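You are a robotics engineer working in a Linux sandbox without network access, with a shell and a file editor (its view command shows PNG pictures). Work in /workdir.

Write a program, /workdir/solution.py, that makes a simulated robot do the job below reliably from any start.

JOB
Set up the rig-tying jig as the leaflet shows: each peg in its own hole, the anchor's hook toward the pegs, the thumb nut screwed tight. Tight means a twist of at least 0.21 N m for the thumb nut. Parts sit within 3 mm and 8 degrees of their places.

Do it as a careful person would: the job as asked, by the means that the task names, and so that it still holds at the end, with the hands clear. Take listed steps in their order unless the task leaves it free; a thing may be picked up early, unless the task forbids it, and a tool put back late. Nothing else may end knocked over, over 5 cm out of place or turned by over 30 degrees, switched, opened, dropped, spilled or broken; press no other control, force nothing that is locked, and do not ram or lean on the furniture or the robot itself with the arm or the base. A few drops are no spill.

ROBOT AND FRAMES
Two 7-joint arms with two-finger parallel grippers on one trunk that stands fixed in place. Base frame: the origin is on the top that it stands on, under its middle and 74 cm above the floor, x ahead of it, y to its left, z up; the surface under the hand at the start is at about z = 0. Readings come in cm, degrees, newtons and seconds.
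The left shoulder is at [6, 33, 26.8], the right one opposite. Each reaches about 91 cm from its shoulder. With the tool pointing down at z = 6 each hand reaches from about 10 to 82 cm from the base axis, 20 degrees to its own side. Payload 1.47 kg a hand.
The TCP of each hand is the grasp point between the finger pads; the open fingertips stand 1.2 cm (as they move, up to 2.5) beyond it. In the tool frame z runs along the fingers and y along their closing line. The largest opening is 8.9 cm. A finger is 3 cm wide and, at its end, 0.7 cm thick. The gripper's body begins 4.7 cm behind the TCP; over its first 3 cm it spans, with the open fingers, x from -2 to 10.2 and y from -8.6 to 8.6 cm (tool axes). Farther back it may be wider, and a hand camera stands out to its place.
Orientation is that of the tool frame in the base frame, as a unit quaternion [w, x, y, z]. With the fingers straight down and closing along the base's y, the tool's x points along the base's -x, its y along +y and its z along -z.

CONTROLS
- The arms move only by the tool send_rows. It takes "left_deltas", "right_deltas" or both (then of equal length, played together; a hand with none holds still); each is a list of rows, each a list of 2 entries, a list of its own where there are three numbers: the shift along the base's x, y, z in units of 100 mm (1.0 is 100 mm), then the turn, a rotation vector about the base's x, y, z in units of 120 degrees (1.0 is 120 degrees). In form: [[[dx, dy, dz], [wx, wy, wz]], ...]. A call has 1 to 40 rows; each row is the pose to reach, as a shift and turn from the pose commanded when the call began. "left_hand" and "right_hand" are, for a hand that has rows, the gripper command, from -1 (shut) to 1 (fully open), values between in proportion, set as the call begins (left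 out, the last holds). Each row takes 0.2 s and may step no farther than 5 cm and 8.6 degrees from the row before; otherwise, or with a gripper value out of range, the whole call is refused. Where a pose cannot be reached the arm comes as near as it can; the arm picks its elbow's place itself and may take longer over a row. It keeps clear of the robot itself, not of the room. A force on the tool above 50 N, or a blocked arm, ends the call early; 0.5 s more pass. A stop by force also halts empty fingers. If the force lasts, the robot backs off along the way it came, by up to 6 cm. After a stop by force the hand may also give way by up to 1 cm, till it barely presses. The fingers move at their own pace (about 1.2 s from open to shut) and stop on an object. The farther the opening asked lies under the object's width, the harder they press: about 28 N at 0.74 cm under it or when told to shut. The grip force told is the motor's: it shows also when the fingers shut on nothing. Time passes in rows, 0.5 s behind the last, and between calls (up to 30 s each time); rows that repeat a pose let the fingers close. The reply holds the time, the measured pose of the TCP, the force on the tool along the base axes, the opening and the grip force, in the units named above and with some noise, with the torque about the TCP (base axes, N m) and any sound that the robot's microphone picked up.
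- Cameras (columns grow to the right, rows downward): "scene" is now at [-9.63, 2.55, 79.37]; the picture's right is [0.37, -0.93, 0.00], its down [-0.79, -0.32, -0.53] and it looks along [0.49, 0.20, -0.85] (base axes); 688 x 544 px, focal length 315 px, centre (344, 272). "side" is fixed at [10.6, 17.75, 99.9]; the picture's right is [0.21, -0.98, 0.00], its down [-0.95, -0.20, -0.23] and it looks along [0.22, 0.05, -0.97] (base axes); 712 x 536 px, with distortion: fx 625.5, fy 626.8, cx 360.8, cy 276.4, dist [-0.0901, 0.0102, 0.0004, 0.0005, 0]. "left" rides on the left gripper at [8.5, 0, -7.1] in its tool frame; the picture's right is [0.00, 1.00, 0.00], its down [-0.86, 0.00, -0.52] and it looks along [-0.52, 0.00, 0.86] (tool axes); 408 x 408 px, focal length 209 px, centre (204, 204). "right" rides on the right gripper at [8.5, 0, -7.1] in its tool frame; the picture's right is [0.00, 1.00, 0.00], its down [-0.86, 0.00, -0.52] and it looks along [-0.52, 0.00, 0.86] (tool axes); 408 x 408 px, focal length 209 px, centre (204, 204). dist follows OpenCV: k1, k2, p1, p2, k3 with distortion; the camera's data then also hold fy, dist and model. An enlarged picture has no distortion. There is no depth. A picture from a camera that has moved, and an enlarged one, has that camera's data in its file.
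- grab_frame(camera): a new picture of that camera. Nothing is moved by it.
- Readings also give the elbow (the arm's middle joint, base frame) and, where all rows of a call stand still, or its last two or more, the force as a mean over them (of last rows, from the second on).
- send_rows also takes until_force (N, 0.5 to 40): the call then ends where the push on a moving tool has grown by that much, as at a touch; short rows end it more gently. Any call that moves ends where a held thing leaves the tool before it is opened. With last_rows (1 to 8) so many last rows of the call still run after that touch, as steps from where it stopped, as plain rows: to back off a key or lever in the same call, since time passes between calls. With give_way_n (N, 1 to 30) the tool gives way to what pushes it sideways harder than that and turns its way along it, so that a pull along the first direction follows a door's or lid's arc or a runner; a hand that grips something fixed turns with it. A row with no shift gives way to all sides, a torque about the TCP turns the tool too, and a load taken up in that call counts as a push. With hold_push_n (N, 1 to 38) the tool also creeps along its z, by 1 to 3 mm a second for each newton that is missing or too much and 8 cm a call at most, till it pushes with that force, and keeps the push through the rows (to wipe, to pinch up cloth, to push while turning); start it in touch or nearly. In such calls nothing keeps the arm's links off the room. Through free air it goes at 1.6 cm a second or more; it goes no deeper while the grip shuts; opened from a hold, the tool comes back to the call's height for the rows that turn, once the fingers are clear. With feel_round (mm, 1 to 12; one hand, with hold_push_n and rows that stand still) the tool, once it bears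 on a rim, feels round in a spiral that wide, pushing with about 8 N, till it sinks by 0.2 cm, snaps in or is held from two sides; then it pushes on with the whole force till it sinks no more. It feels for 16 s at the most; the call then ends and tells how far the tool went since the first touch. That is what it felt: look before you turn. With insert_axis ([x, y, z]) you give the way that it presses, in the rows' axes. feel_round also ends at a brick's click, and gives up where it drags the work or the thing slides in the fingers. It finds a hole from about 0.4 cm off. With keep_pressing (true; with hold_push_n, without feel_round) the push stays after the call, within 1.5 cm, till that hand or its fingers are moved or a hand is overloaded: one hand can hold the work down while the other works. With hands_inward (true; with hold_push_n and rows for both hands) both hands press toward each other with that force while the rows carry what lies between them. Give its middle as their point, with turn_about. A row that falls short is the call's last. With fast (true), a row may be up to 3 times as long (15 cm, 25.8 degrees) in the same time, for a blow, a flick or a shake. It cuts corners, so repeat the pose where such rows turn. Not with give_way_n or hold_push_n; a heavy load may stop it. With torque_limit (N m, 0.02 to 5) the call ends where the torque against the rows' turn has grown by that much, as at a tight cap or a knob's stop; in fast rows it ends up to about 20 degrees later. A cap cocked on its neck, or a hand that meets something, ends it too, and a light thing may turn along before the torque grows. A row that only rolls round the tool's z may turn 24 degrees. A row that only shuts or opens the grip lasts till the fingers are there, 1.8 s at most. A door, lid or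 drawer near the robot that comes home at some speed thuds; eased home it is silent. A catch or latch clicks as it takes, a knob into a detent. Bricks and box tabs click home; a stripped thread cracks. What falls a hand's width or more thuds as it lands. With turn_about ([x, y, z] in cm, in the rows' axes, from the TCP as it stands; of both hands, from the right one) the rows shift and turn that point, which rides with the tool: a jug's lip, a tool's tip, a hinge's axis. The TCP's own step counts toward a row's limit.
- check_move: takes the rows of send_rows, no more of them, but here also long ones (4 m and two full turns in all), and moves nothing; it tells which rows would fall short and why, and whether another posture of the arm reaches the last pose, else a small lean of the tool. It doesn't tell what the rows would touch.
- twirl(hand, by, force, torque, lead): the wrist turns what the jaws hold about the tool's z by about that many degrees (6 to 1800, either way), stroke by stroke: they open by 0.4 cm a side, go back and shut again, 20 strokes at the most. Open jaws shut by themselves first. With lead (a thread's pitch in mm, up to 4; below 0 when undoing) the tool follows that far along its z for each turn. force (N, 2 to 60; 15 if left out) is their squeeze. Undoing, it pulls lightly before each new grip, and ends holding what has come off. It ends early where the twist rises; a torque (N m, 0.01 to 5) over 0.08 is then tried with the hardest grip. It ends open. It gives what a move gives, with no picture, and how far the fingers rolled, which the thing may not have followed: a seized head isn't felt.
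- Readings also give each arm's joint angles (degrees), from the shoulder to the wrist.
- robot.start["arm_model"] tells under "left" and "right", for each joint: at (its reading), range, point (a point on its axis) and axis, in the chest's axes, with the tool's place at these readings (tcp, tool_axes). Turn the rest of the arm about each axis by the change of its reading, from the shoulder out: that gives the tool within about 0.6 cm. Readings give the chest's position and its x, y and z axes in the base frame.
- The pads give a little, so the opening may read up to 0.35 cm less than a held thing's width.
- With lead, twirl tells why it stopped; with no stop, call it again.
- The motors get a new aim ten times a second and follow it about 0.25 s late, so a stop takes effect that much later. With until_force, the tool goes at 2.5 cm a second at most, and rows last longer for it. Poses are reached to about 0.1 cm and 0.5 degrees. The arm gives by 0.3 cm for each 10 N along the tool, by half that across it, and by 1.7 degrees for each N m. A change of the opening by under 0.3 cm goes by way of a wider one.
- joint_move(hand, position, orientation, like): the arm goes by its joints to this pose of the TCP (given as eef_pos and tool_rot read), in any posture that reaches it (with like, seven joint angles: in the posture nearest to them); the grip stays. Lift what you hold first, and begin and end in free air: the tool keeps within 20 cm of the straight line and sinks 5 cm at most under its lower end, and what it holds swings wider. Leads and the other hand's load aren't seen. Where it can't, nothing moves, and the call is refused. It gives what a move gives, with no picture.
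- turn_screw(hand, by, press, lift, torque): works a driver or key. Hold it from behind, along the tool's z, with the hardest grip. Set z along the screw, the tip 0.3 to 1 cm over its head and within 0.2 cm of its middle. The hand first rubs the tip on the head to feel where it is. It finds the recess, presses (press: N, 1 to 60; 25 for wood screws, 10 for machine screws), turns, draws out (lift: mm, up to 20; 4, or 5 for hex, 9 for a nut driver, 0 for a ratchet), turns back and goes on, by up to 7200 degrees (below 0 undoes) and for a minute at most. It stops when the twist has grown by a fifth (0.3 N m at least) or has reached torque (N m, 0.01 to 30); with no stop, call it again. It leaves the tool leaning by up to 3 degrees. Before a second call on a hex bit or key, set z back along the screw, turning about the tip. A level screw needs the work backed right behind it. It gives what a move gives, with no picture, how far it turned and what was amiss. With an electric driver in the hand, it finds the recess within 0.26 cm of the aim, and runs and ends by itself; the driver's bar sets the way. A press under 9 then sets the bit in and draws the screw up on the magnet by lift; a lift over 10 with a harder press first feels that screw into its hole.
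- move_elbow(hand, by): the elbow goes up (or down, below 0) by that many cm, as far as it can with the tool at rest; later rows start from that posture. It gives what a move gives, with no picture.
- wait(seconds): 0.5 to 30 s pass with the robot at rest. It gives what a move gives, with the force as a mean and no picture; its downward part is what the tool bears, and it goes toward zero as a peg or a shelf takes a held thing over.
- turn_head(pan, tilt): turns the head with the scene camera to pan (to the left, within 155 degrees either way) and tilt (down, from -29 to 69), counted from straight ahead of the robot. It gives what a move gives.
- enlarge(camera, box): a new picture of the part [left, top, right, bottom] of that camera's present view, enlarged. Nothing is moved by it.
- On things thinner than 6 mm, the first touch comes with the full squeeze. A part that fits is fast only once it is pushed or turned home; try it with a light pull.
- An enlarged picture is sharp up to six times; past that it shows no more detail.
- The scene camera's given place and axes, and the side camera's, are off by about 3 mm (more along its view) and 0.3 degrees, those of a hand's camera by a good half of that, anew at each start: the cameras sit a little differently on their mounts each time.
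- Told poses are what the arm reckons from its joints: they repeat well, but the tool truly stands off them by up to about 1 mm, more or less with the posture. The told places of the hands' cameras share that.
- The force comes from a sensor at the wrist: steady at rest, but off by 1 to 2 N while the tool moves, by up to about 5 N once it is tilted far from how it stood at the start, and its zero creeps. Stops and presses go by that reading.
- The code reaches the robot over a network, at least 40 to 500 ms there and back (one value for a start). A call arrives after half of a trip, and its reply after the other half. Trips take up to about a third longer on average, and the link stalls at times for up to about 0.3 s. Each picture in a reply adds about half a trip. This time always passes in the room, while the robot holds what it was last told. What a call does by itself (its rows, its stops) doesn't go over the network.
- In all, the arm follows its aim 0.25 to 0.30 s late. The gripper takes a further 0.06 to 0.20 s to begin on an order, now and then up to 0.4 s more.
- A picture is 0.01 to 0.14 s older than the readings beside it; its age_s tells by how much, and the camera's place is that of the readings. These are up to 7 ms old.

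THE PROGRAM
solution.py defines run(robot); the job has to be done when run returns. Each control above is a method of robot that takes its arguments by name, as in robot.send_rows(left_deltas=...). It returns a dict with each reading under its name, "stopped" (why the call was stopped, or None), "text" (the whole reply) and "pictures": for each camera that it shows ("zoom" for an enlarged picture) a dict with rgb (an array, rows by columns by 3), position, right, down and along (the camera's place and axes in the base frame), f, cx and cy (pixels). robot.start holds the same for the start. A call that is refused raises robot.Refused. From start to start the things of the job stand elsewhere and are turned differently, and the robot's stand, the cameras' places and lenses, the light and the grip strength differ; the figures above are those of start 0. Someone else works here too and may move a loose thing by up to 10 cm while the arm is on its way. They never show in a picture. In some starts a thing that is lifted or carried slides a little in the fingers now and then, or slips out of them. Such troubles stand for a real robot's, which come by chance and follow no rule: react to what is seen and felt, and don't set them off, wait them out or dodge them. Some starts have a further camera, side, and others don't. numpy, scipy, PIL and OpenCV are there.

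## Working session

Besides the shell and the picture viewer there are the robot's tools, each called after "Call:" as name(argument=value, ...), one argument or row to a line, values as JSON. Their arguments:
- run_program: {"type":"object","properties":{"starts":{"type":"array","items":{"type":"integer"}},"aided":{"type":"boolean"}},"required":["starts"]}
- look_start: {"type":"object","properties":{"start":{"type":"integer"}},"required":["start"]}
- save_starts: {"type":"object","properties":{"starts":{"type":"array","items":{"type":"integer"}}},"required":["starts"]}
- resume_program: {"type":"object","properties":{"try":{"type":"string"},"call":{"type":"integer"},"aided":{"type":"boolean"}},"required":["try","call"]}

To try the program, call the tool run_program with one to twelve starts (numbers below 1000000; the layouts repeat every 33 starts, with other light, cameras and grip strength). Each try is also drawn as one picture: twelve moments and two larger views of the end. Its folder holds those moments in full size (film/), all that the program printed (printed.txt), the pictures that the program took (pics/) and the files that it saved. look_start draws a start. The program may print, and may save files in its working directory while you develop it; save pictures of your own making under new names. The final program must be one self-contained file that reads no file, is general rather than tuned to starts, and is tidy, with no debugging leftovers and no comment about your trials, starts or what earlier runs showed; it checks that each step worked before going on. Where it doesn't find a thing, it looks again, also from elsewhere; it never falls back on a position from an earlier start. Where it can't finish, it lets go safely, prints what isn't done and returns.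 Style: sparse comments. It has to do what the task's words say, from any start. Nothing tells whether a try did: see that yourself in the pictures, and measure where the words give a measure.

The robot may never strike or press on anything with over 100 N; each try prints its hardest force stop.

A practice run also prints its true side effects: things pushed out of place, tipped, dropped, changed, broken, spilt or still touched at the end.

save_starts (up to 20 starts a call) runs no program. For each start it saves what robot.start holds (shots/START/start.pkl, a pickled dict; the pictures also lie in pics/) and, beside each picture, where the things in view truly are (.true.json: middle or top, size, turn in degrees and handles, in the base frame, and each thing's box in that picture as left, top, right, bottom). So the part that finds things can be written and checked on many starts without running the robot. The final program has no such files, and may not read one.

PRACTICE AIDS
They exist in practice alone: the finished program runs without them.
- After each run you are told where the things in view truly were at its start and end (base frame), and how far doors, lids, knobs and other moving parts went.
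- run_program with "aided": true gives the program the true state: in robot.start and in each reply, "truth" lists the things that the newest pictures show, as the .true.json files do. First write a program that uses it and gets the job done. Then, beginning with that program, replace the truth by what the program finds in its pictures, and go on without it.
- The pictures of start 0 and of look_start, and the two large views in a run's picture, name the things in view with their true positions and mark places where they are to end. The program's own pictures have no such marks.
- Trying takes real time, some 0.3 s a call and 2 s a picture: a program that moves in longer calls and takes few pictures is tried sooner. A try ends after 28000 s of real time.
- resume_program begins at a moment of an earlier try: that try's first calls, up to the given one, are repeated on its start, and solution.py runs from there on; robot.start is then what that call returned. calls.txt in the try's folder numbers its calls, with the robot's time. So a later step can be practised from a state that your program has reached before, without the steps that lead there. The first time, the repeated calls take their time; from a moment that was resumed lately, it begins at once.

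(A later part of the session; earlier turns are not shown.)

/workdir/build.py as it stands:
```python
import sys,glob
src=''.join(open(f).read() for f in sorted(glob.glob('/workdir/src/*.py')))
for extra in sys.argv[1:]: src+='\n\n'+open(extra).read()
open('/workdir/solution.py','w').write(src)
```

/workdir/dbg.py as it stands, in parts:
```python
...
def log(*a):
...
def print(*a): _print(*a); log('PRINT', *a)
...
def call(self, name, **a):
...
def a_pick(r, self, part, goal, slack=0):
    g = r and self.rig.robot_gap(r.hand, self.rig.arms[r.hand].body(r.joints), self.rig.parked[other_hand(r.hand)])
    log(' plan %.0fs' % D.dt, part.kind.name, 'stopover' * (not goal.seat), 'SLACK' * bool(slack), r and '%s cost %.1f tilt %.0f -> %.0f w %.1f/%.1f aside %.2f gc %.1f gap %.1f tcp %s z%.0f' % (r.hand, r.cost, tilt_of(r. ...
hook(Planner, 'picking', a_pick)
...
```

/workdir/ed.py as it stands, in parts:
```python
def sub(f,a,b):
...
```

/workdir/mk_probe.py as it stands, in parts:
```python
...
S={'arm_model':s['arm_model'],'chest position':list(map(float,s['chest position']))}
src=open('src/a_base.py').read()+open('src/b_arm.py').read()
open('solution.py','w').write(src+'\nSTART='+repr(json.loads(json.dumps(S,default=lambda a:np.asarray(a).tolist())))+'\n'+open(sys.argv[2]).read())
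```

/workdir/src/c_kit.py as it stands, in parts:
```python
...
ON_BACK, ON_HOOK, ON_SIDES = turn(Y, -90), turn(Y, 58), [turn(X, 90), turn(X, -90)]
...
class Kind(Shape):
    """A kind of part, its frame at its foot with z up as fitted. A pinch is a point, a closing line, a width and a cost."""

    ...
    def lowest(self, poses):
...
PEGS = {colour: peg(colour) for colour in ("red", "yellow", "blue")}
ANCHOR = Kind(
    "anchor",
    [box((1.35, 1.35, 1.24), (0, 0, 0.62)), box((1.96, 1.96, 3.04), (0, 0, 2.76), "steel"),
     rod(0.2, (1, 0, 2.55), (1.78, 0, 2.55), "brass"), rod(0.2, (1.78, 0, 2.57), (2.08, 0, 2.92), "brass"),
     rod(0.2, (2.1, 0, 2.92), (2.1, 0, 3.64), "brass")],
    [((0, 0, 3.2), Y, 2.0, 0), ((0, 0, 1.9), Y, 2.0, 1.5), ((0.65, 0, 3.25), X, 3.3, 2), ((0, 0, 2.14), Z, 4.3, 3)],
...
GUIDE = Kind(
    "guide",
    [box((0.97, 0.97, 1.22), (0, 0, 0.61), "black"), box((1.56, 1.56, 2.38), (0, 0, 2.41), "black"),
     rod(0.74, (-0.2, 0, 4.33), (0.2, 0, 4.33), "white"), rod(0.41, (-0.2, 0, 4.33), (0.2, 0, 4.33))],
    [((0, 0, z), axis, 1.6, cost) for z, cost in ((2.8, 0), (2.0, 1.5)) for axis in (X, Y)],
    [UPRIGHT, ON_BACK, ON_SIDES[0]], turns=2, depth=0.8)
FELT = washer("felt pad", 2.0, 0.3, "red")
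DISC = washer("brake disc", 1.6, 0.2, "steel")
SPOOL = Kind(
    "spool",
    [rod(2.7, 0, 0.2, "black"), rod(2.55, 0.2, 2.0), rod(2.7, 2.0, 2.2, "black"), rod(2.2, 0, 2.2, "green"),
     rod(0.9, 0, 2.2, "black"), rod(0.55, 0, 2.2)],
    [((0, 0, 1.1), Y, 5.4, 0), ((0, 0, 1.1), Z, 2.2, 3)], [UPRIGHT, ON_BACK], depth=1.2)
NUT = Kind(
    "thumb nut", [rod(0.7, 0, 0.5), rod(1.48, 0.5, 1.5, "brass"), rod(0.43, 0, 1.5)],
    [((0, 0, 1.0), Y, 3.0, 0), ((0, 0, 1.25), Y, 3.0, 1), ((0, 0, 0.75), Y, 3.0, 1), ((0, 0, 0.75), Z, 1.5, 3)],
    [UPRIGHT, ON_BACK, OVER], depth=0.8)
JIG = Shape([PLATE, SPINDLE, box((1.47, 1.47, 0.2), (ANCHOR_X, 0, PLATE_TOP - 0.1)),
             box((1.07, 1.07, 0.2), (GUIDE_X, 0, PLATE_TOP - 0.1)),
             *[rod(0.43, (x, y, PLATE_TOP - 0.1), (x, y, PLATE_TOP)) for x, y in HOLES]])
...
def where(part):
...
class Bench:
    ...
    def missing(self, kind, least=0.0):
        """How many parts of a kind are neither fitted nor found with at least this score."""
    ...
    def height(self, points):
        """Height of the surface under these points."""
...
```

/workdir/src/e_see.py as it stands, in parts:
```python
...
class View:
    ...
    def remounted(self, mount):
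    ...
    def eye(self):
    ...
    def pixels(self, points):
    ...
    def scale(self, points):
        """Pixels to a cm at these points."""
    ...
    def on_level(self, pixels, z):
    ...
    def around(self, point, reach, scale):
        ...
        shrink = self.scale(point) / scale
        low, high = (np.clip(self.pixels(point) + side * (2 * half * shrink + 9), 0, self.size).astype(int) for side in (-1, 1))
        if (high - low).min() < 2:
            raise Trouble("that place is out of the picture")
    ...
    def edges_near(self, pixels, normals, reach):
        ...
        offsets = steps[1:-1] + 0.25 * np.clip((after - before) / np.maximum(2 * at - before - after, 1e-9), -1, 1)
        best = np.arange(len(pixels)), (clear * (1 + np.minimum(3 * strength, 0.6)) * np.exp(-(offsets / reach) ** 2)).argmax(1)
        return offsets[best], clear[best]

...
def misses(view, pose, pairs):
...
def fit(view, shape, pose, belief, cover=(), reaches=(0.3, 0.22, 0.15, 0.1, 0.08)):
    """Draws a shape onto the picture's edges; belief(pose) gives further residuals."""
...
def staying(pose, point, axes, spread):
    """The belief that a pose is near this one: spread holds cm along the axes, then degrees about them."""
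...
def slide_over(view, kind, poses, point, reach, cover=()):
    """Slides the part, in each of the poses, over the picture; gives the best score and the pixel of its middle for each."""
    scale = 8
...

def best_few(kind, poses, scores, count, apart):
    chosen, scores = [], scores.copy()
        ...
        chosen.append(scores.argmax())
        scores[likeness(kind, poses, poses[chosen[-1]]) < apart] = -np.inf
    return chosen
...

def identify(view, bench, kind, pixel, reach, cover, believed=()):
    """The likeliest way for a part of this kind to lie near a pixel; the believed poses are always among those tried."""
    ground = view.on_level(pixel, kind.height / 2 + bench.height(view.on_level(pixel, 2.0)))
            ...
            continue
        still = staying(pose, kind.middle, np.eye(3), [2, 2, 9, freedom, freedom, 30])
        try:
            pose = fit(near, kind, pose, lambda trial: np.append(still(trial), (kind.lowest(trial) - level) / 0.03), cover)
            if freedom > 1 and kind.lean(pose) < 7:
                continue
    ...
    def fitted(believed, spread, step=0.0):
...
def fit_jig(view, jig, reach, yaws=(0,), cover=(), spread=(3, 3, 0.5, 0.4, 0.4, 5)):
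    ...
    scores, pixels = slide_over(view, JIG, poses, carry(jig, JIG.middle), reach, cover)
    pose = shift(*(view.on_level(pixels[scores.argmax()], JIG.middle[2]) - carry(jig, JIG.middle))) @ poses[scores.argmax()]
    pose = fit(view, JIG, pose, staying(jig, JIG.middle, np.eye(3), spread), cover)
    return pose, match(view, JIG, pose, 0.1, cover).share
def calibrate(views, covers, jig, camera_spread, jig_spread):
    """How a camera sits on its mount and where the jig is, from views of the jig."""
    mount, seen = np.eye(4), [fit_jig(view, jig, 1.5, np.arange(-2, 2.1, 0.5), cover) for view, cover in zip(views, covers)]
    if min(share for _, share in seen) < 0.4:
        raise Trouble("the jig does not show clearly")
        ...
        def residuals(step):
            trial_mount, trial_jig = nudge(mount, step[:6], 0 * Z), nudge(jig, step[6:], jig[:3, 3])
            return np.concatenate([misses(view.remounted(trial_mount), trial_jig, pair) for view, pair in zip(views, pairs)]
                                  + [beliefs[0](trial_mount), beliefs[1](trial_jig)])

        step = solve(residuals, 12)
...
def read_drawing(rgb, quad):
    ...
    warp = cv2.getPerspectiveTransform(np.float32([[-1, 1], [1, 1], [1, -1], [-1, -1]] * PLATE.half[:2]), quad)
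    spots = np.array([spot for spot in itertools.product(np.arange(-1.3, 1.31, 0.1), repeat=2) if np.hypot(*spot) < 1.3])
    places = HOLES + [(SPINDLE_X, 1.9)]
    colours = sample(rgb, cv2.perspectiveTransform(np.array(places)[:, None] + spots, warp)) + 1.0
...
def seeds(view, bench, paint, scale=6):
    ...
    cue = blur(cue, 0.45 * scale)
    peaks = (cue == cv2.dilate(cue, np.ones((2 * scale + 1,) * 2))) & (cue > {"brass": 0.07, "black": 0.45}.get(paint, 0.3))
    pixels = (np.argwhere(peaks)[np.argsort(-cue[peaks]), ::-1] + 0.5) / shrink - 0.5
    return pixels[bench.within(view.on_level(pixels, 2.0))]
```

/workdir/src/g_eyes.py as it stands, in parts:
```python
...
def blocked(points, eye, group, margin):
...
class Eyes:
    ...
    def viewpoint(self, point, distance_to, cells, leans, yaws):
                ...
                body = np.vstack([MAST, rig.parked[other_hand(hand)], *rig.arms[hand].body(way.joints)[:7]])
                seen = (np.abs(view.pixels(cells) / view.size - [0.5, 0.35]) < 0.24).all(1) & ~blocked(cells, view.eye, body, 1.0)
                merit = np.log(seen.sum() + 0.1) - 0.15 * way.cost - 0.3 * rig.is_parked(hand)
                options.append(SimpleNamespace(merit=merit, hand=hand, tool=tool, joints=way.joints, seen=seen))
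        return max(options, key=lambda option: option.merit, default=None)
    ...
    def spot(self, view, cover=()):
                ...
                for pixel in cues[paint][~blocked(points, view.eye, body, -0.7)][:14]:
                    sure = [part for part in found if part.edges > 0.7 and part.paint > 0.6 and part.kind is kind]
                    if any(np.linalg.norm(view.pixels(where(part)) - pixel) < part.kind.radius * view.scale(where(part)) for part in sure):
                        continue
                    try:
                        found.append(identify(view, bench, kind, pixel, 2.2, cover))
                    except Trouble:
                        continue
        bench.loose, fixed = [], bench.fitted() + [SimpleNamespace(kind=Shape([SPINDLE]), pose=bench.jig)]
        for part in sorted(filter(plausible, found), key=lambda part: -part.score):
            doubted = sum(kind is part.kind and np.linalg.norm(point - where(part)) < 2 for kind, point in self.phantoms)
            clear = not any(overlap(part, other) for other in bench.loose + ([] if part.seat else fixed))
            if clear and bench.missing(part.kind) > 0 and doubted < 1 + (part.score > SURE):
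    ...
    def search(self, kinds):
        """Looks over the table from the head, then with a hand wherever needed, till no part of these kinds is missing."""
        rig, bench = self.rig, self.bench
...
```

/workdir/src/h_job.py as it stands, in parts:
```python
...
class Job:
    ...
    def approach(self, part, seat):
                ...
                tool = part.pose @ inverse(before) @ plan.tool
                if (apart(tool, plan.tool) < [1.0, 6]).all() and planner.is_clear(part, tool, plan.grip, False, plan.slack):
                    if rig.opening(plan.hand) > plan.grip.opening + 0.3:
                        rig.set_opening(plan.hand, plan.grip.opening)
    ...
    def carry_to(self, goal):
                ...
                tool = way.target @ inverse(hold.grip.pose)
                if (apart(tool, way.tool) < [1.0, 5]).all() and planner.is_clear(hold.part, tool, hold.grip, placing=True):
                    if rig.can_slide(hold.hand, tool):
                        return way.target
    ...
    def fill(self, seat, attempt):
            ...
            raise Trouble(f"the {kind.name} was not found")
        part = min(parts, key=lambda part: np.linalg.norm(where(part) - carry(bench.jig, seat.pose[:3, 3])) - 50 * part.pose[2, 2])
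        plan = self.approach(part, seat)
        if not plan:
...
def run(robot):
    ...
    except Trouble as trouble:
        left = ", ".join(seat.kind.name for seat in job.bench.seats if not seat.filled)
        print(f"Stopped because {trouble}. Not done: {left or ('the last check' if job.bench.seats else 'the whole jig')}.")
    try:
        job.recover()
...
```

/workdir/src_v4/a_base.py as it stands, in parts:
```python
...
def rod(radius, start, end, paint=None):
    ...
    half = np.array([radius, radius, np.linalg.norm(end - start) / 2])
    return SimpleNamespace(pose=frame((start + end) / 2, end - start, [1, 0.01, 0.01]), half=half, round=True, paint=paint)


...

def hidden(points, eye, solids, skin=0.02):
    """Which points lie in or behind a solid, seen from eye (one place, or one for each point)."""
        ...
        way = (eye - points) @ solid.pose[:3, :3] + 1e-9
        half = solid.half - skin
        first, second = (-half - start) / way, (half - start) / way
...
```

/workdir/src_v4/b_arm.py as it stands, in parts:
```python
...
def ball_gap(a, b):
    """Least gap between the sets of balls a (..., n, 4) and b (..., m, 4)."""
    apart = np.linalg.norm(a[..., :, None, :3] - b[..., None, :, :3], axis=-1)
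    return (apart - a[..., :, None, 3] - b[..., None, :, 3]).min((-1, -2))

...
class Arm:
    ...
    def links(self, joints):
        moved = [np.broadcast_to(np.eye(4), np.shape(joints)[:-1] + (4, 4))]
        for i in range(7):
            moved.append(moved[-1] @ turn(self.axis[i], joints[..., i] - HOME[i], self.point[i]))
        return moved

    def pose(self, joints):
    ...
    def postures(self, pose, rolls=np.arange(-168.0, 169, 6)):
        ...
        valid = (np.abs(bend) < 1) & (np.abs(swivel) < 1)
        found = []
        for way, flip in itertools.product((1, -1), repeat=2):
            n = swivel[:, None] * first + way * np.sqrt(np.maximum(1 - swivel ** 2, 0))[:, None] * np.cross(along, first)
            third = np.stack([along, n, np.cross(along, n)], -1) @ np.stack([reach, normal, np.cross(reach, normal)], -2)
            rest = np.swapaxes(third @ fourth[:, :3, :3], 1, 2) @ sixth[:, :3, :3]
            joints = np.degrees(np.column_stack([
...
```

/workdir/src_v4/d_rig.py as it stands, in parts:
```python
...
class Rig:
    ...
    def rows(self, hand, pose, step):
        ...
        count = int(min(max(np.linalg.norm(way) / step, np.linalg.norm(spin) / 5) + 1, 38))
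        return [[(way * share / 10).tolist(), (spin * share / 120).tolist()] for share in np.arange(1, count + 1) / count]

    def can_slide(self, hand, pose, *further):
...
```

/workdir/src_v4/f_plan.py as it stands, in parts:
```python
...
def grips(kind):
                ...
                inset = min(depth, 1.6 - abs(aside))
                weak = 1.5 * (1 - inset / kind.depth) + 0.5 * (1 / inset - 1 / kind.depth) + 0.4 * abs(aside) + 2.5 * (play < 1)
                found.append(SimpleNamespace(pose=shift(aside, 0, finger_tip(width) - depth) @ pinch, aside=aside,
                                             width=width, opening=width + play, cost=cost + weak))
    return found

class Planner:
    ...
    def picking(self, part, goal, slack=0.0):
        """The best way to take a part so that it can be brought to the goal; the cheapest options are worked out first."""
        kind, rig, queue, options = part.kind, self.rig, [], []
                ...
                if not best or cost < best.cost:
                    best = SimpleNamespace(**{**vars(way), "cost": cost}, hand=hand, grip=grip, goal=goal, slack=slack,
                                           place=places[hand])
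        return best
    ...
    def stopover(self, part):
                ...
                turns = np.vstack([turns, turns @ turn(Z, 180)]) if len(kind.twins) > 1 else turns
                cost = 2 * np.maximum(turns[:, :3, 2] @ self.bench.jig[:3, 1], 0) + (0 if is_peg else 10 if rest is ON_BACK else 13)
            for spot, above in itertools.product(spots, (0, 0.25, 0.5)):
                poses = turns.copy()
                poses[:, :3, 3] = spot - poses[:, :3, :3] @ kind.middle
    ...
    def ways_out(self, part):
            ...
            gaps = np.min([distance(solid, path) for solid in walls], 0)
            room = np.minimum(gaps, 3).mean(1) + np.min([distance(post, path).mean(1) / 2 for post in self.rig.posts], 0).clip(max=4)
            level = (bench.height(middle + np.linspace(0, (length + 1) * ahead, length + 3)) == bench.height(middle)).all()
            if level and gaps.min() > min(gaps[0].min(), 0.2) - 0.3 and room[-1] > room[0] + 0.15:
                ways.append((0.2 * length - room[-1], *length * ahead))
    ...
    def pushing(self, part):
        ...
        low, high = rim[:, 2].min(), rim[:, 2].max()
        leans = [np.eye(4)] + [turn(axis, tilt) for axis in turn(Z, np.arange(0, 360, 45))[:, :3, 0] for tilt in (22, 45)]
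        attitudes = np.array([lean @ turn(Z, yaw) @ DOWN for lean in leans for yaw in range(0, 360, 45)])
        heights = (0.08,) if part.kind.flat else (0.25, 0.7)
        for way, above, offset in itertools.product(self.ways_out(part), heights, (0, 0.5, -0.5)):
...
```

```bash
cd /workdir && cat > /tmp/e.py <<'EOF'
from ed import sub
f='a_base.py'
sub(f,'''    return SimpleNamespace(pose=frame((start + end) / 2, end - start, [1, 0.01, 0.01]), half=half, round=True, paint=paint)
''','''    pose = frame((start + end) / 2, end - start, [1, 0.01, 0.01])
    return SimpleNamespace(pose=pose, half=half, round=True, paint=paint)
''')
sub(f,'def hidden(points, eye, solids, skin=0.02):','def hidden(points, eye, solids):')
sub(f,'half = solid.half - skin','half = solid.half - 0.02')
f='b_arm.py'
sub(f,'''    apart = np.linalg.norm(a[..., :, None, :3] - b[..., None, :, :3], axis=-1)
    return (apart - a''','''    spans = np.linalg.norm(a[..., :, None, :3] - b[..., None, :, :3], axis=-1)
    return (spans - a''')
sub(f,'''        moved = [np.broadcast_to(np.eye(4), np.shape(joints)[:-1] + (4, 4))]
        for i in range(7):
            moved.append(moved[-1] @ turn(self.axis[i], joints[..., i] - HOME[i], self.point[i]))
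        return moved
''','''        chain = [np.broadcast_to(np.eye(4), np.shape(joints)[:-1] + (4, 4))]
        for i in range(7):
            chain.append(chain[-1] @ turn(self.axis[i], joints[..., i] - HOME[i], self.point[i]))
        return chain
''')
sub(f,'''        found = []
        for way, flip in itertools.product((1, -1), repeat=2):
            n = swivel[:, None] * first + way * np.sqrt(np.maximum(1 - swivel ** 2, 0))[:, None] * np.cross(along, first)
            third = np.stack([along, n, np.cross(along, n)], -1) @ np.stack([reach, normal, np.cross(reach, normal)], -2)
''','''        second = np.sqrt(np.maximum(1 - swivel ** 2, 0))[:, None] * np.cross(along, first)
        unturned, found = np.stack([reach, normal, np.cross(reach, normal)], -2), []
        for way, flip in itertools.product((1, -1), repeat=2):
            n = swivel[:, None] * first + way * second
            third = np.stack([along, n, np.cross(along, n)], -1) @ unturned
''')
sub('c_kit.py','''"""A kind of part, its frame at its foot with z up as fitted. A pinch is a point, a closing line, a width and a cost."""''',
 '''"""A kind of part, its frame at its foot with z up as fitted. A pinch is a point, closing line, width and cost."""''')
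sub('d_rig.py','''        return [[(way * share / 10).tolist(), (spin * share / 120).tolist()] for share in np.arange(1, count + 1) / count]
''','''        return np.linspace(0, [way / 10, spin / 120], count + 1)[1:].tolist()
''')
f='e_see.py'
sub(f,'''        low, high = (np.clip(self.pixels(point) + side * (2 * half * shrink + 9), 0, self.size).astype(int) for side in (-1, 1))
''','''        low, high = np.clip(self.pixels(point) + np.c_[[-1, 1]] * (2 * half * shrink + 9), 0, self.size).astype(int)
''')
sub(f,'''        best = np.arange(len(pixels)), (clear * (1 + np.minimum(3 * strength, 0.6)) * np.exp(-(offsets / reach) ** 2)).argmax(1)
''','''        merit = clear * (1 + np.minimum(3 * strength, 0.6)) * np.exp(-(offsets / reach) ** 2)
        best = np.arange(len(pixels)), merit.argmax(1)
''')
sub(f,'''"""Slides the part, in each of the poses, over the picture; gives the best score and the pixel of its middle for each."""''',
 '''"""Slides the part over the picture in each of the poses; gives each one's best score and its middle's pixel."""''')
sub(f,'''def best_few(kind, poses, scores, count, apart):''','''def best_few(kind, poses, scores, count, spacing):''')
sub(f,'''poses[chosen[-1]]) < apart]''','''poses[chosen[-1]]) < spacing]''')
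sub(f,'''"""The likeliest way for a part of this kind to lie near a pixel; the believed poses are always among those tried."""''',
 '''"""The likeliest way for a part of this kind to lie near a pixel; the believed poses are among those tried."""''')
sub(f,'''        still = staying(pose, kind.middle, np.eye(3), [2, 2, 9, freedom, freedom, 30])
        try:
            pose = fit(near, kind, pose, lambda trial: np.append(still(trial), (kind.lowest(trial) - level) / 0.03), cover)
''','''        try:
            pose = fit(near, kind, pose, lying(kind, pose, level, freedom), cover)
''')
sub(f,'''def identify(view''','''def lying(kind, pose, level, freedom):
    """The belief that a part lies on a level, tilted from this pose by no more than about freedom."""
    still = staying(pose, kind.middle, np.eye(3), [2, 2, 9, freedom, freedom, 30])
    return lambda trial: np.append(still(trial), (kind.lowest(trial) - level) / 0.03)


def identify(view''')
sub(f,'''    mount, seen = np.eye(4), [fit_jig(view, jig, 1.5, np.arange(-2, 2.1, 0.5), cover) for view, cover in zip(views, covers)]
''','''    mount = np.eye(4)
    seen = [fit_jig(view, jig, 1.5, np.arange(-2, 2.1, 0.5), cover) for view, cover in zip(views, covers)]
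''')
sub(f,'''            return np.concatenate([misses(view.remounted(trial_mount), trial_jig, pair) for view, pair in zip(views, pairs)]
                                  + [beliefs[0](trial_mount), beliefs[1](trial_jig)])
''','''            off = [misses(view.remounted(trial_mount), trial_jig, pair) for view, pair in zip(views, pairs)]
            return np.concatenate(off + [beliefs[0](trial_mount), beliefs[1](trial_jig)])
''')
sub(f,'''    pose = shift(*(view.on_level(pixels[scores.argmax()], JIG.middle[2]) - carry(jig, JIG.middle))) @ poses[scores.argmax()]
''','''    best = scores.argmax()
    pose = shift(*(view.on_level(pixels[best], JIG.middle[2]) - carry(jig, JIG.middle))) @ poses[best]
''')
sub(f,'''    spots = np.array([spot for spot in itertools.product(np.arange(-1.3, 1.31, 0.1), repeat=2) if np.hypot(*spot) < 1.3])
''','''    spots = np.array([xy for xy in itertools.product(np.arange(-1.3, 1.31, 0.1), repeat=2) if np.hypot(*xy) < 1.3])
''')
sub(f,'''    peaks = (cue == cv2.dilate(cue, np.ones((2 * scale + 1,) * 2))) & (cue > {"brass": 0.07, "black": 0.45}.get(paint, 0.3))
''','''    least = {"brass": 0.07, "black": 0.45}.get(paint, 0.3)
    peaks = (cue == cv2.dilate(cue, np.ones((2 * scale + 1,) * 2))) & (cue > least)
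''')
f='f_plan.py'
sub(f,'''                weak = 1.5 * (1 - inset / kind.depth) + 0.5 * (1 / inset - 1 / kind.depth) + 0.4 * abs(aside) + 2.5 * (play < 1)
                found.append(SimpleNamespace(pose=shift(aside, 0, finger_tip(width) - depth) @ pinch, aside=aside,
                                             width=width, opening=width + play, cost=cost + weak))
''','''                weak = 1.5 * (1 - inset / kind.depth) + 0.5 * (1 / inset - 1 / kind.depth) + 0.4 * abs(aside)
                found.append(SimpleNamespace(pose=shift(aside, 0, finger_tip(width) - depth) @ pinch, aside=aside,
                                             width=width, opening=width + play, cost=cost + weak + 2.5 * (play < 1)))
''')
sub(f,'''"""The best way to take a part so that it can be brought to the goal; the cheapest options are worked out first."""''',
 '''"""The best way to take a part so that it can be brought to the goal; cheap options are worked out first."""''')
sub(f,'''hand=hand, grip=grip, goal=goal, slack=slack,
                                           place=places[hand])''','''hand=hand, grip=grip, goal=goal, slack=slack)''')
sub(f,'''                cost = 2 * np.maximum(turns[:, :3, 2] @ self.bench.jig[:3, 1], 0) + (0 if is_peg else 10 if rest is ON_BACK else 13)
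''','''                cost = 2 * np.maximum(turns[:, :3, 2] @ self.bench.jig[:3, 1], 0)
                cost += 0 if is_peg else 10 if rest is ON_BACK else 13
''')
sub(f,'''            room = np.minimum(gaps, 3).mean(1) + np.min([distance(post, path).mean(1) / 2 for post in self.rig.posts], 0).clip(max=4)
            level = (bench.height(middle + np.linspace(0, (length + 1) * ahead, length + 3)) == bench.height(middle)).all()
            if level and gaps.min()''','''            from_robot = np.min([distance(post, path).mean(1) for post in self.rig.posts], 0)
            room = np.minimum(gaps, 3).mean(1) + np.minimum(from_robot / 2, 4)
            level = np.ptp(bench.height(middle + np.linspace(0, (length + 1) * ahead, length + 3))) == 0
            if level and gaps.min()''')
sub(f,'''        leans = [np.eye(4)] + [turn(axis, tilt) for axis in turn(Z, np.arange(0, 360, 45))[:, :3, 0] for tilt in (22, 45)]
        attitudes = np.array([lean @ turn(Z, yaw) @ DOWN for lean in leans for yaw in range(0, 360, 45)])
''','''        yaws = turn(Z, np.arange(0, 360, 45))
        leans = [np.eye(4)] + [turn(axis, tilt) for axis in yaws[:, :3, 0] for tilt in (22, 45)]
        attitudes = np.vstack([lean @ yaws @ DOWN for lean in leans])
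''')
f='g_eyes.py'
sub(f,'''                seen = (np.abs(view.pixels(cells) / view.size - [0.5, 0.35]) < 0.24).all(1) & ~blocked(cells, view.eye, body, 1.0)
''','''                seen = (np.abs(view.pixels(cells) / view.size - [0.5, 0.35]) < 0.24).all(1)
                seen &= ~blocked(cells, view.eye, body, 1.0)
''')
sub(f,'''                    sure = [part for part in found if part.edges > 0.7 and part.paint > 0.6 and part.kind is kind]
                    if any(np.linalg.norm(view.pixels(where(part)) - pixel) < part.kind.radius * view.scale(where(part)) for part in sure):
                        continue
                    try:
                        found.append(identify(view, bench, kind, pixel, 2.2, cover))
                    except Trouble:
                        continue
''','''                    known = [where(part) for part in found if part.kind is kind and part.edges > 0.7 and part.paint > 0.6]
                    if all(np.linalg.norm(view.pixels(at) - pixel) > kind.radius * view.scale(at) for at in known):
                        with suppress(Trouble):
                            found.append(identify(view, bench, kind, pixel, 2.2, cover))
'''.replace("known = [where(part) for part in found if part.kind is kind and part.edges > 0.7 and part.paint > 0.6]","known = [where(p) for p in found if p.kind is kind and p.edges > 0.7 and p.paint > 0.6]"))
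sub(f,'''            doubted = sum(kind is part.kind and np.linalg.norm(point - where(part)) < 2 for kind, point in self.phantoms)
''','''            doubted = sum(kind is part.kind and np.linalg.norm(at - where(part)) < 2 for kind, at in self.phantoms)
''')
sub(f,'''"""Looks over the table from the head, then with a hand wherever needed, till no part of these kinds is missing."""''',
 '''"""Looks over the table from the head, then with a hand where needed, till none of these kinds is missing."""''')
f='h_job.py'
sub(f,'''                if (apart(tool, plan.tool) < [1.0, 6]).all() and planner.is_clear(part, tool, plan.grip, False, plan.slack):
''','''                close = (apart(tool, plan.tool) < [1.0, 6]).all()
                if close and planner.is_clear(part, tool, plan.grip, placing=False, slack=plan.slack):
''')
sub(f,'''                if (apart(tool, way.tool) < [1.0, 5]).all() and planner.is_clear(hold.part, tool, hold.grip, placing=True):
''','''                close = (apart(tool, way.tool) < [1.0, 5]).all()
                if close and planner.is_clear(hold.part, tool, hold.grip, placing=True):
''')
sub(f,'''        part = min(parts, key=lambda part: np.linalg.norm(where(part) - carry(bench.jig, seat.pose[:3, 3])) - 50 * part.pose[2, 2])
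''','''        point = carry(bench.jig, seat.pose[:3, 3])
        part = min(parts, key=lambda part: np.linalg.norm(where(part) - point) - 50 * part.pose[2, 2])
''')
sub(f,'''        left = ", ".join(seat.kind.name for seat in job.bench.seats if not seat.filled)
        print(f"Stopped because {trouble}. Not done: {left or ('the last check' if job.bench.seats else 'the whole jig')}.")
''','''        left = ", ".join(seat.kind.name for seat in job.bench.seats if not seat.filled)
        print(f"Stopped because {trouble}. Not done: {left or 'the whole jig'}.")
''')
s=open('dbg.py').read().replace("tilt %.0f -> %.0f w","tilt %.0f w").replace(" tilt_of(r.place.tool),","").replace(" tcp %s z%.0f'"," tcp %s'").replace(", r.place.target[2, 2])",")"); open('dbg.py','w').write(s)
EOF
PYTHONPATH=. python /tmp/e.py && python build.py && python lint.py; awk 'length>120 {print FILENAME":"FNR": "length}' src/*.py; grep -n "place" dbg.py; python - <<'EOF'
import numpy as np
way=np.array([1.,2,3]);spin=np.array([4.,5,6]); print(np.linspace(0, [way / 10, spin / 120], 3 + 1)[1:].tolist())
EOF
python t_id1.py 022_start50/k081 022_start19/k002 | grep -v "^    "
```

```text
unused def run
attrs never read {None}
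2000 lines; >120: 0 max 120
[[[0.03333333333333333, 0.06666666666666667, 0.09999999999999999], [0.011111111111111112, 0.013888888888888888, 0.016666666666666666]], [[0.06666666666666667, 0.13333333333333333, 0.19999999999999998], [0.022222222222222223, 0.027777777777777776, 0.03333333333333333]], [[0.1, 0.2, 0.3], [0.03333333333333333, 0.041666666666666664, 0.05]]]
022_start50/k081 thumb nut tilt 23 yaw -178 sc 8.0 e 0.70 p 0.66 ERR [ 0.02 -0.01 -0.04] 21 163.0 [22.19 -9.57 22.66]
022_start19/k002 anchor tilt 51 yaw -76 sc 5.9 e 0.42 p 0.81 ERR [-1.14  0.54 -0.1 ] 106 13.0 [28.95 51.34 13.73]
```

```bash
cd /workdir && cp -r src src_v5 && cat > chaos.py <<'EOF'
_take = Job.take
C = SimpleNamespace(todo=None, rng=None)
def take(self, part, plan):
    _take(self, part, plan)
    rig, kind, hand = self.rig, part.kind, plan.hand
    if C.todo is None:
        C.rng = np.random.default_rng(int(abs(rig.robot.start['left_eef_pos'][0] * 1000) + rig.robot.start['pictures']['scene']['rgb'].sum() % 1000))
        others = [ANCHOR, GUIDE, PEGS['red'], PEGS['blue'], PEGS['yellow'], FELT, SPOOL, DISC]
        C.todo = [NUT] + [others[i] for i in C.rng.choice(8, 2, replace=False)]
    if kind not in C.todo: return
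    C.todo.remove(kind)
    for _ in range(200):
        at = [C.rng.uniform(-25, 25), C.rng.uniform(-8, 19), 0]
        tilt = C.rng.uniform(50, 85) if kind is NUT else C.rng.uniform(0, 50)
        tool = self.bench.jig @ shift(*at) @ turn(Z, C.rng.uniform(0, 360)) @ turn(Y, tilt) @ DOWN
        tool = rig.hover(hand, tool)
        way = rig.roomy_posture(hand, tool, rig.joints(hand))
        if way and way.cost < 4 and solid_gap(carry_balls(tool, HAND_BALLS), self.bench.room()) > 1.5 and rig.go(hand, tool, way.joints): break
    log('PRINT CHAOS drop', kind.name, 'at', self.held_pose()[:3, 3].round(), 'tilt %.0f' % angle_between(self.held_pose()[:3, 2], Z))
    rig.set_opening(hand, self.hold.grip.width + 1.5); rig.call('wait', seconds=1.5)
    raise Trouble('dropped on purpose')
Job.take = take
EOF
python build.py dbg.py chaos.py && python -c "import solution; print('ok')"
```

```text
ok
```

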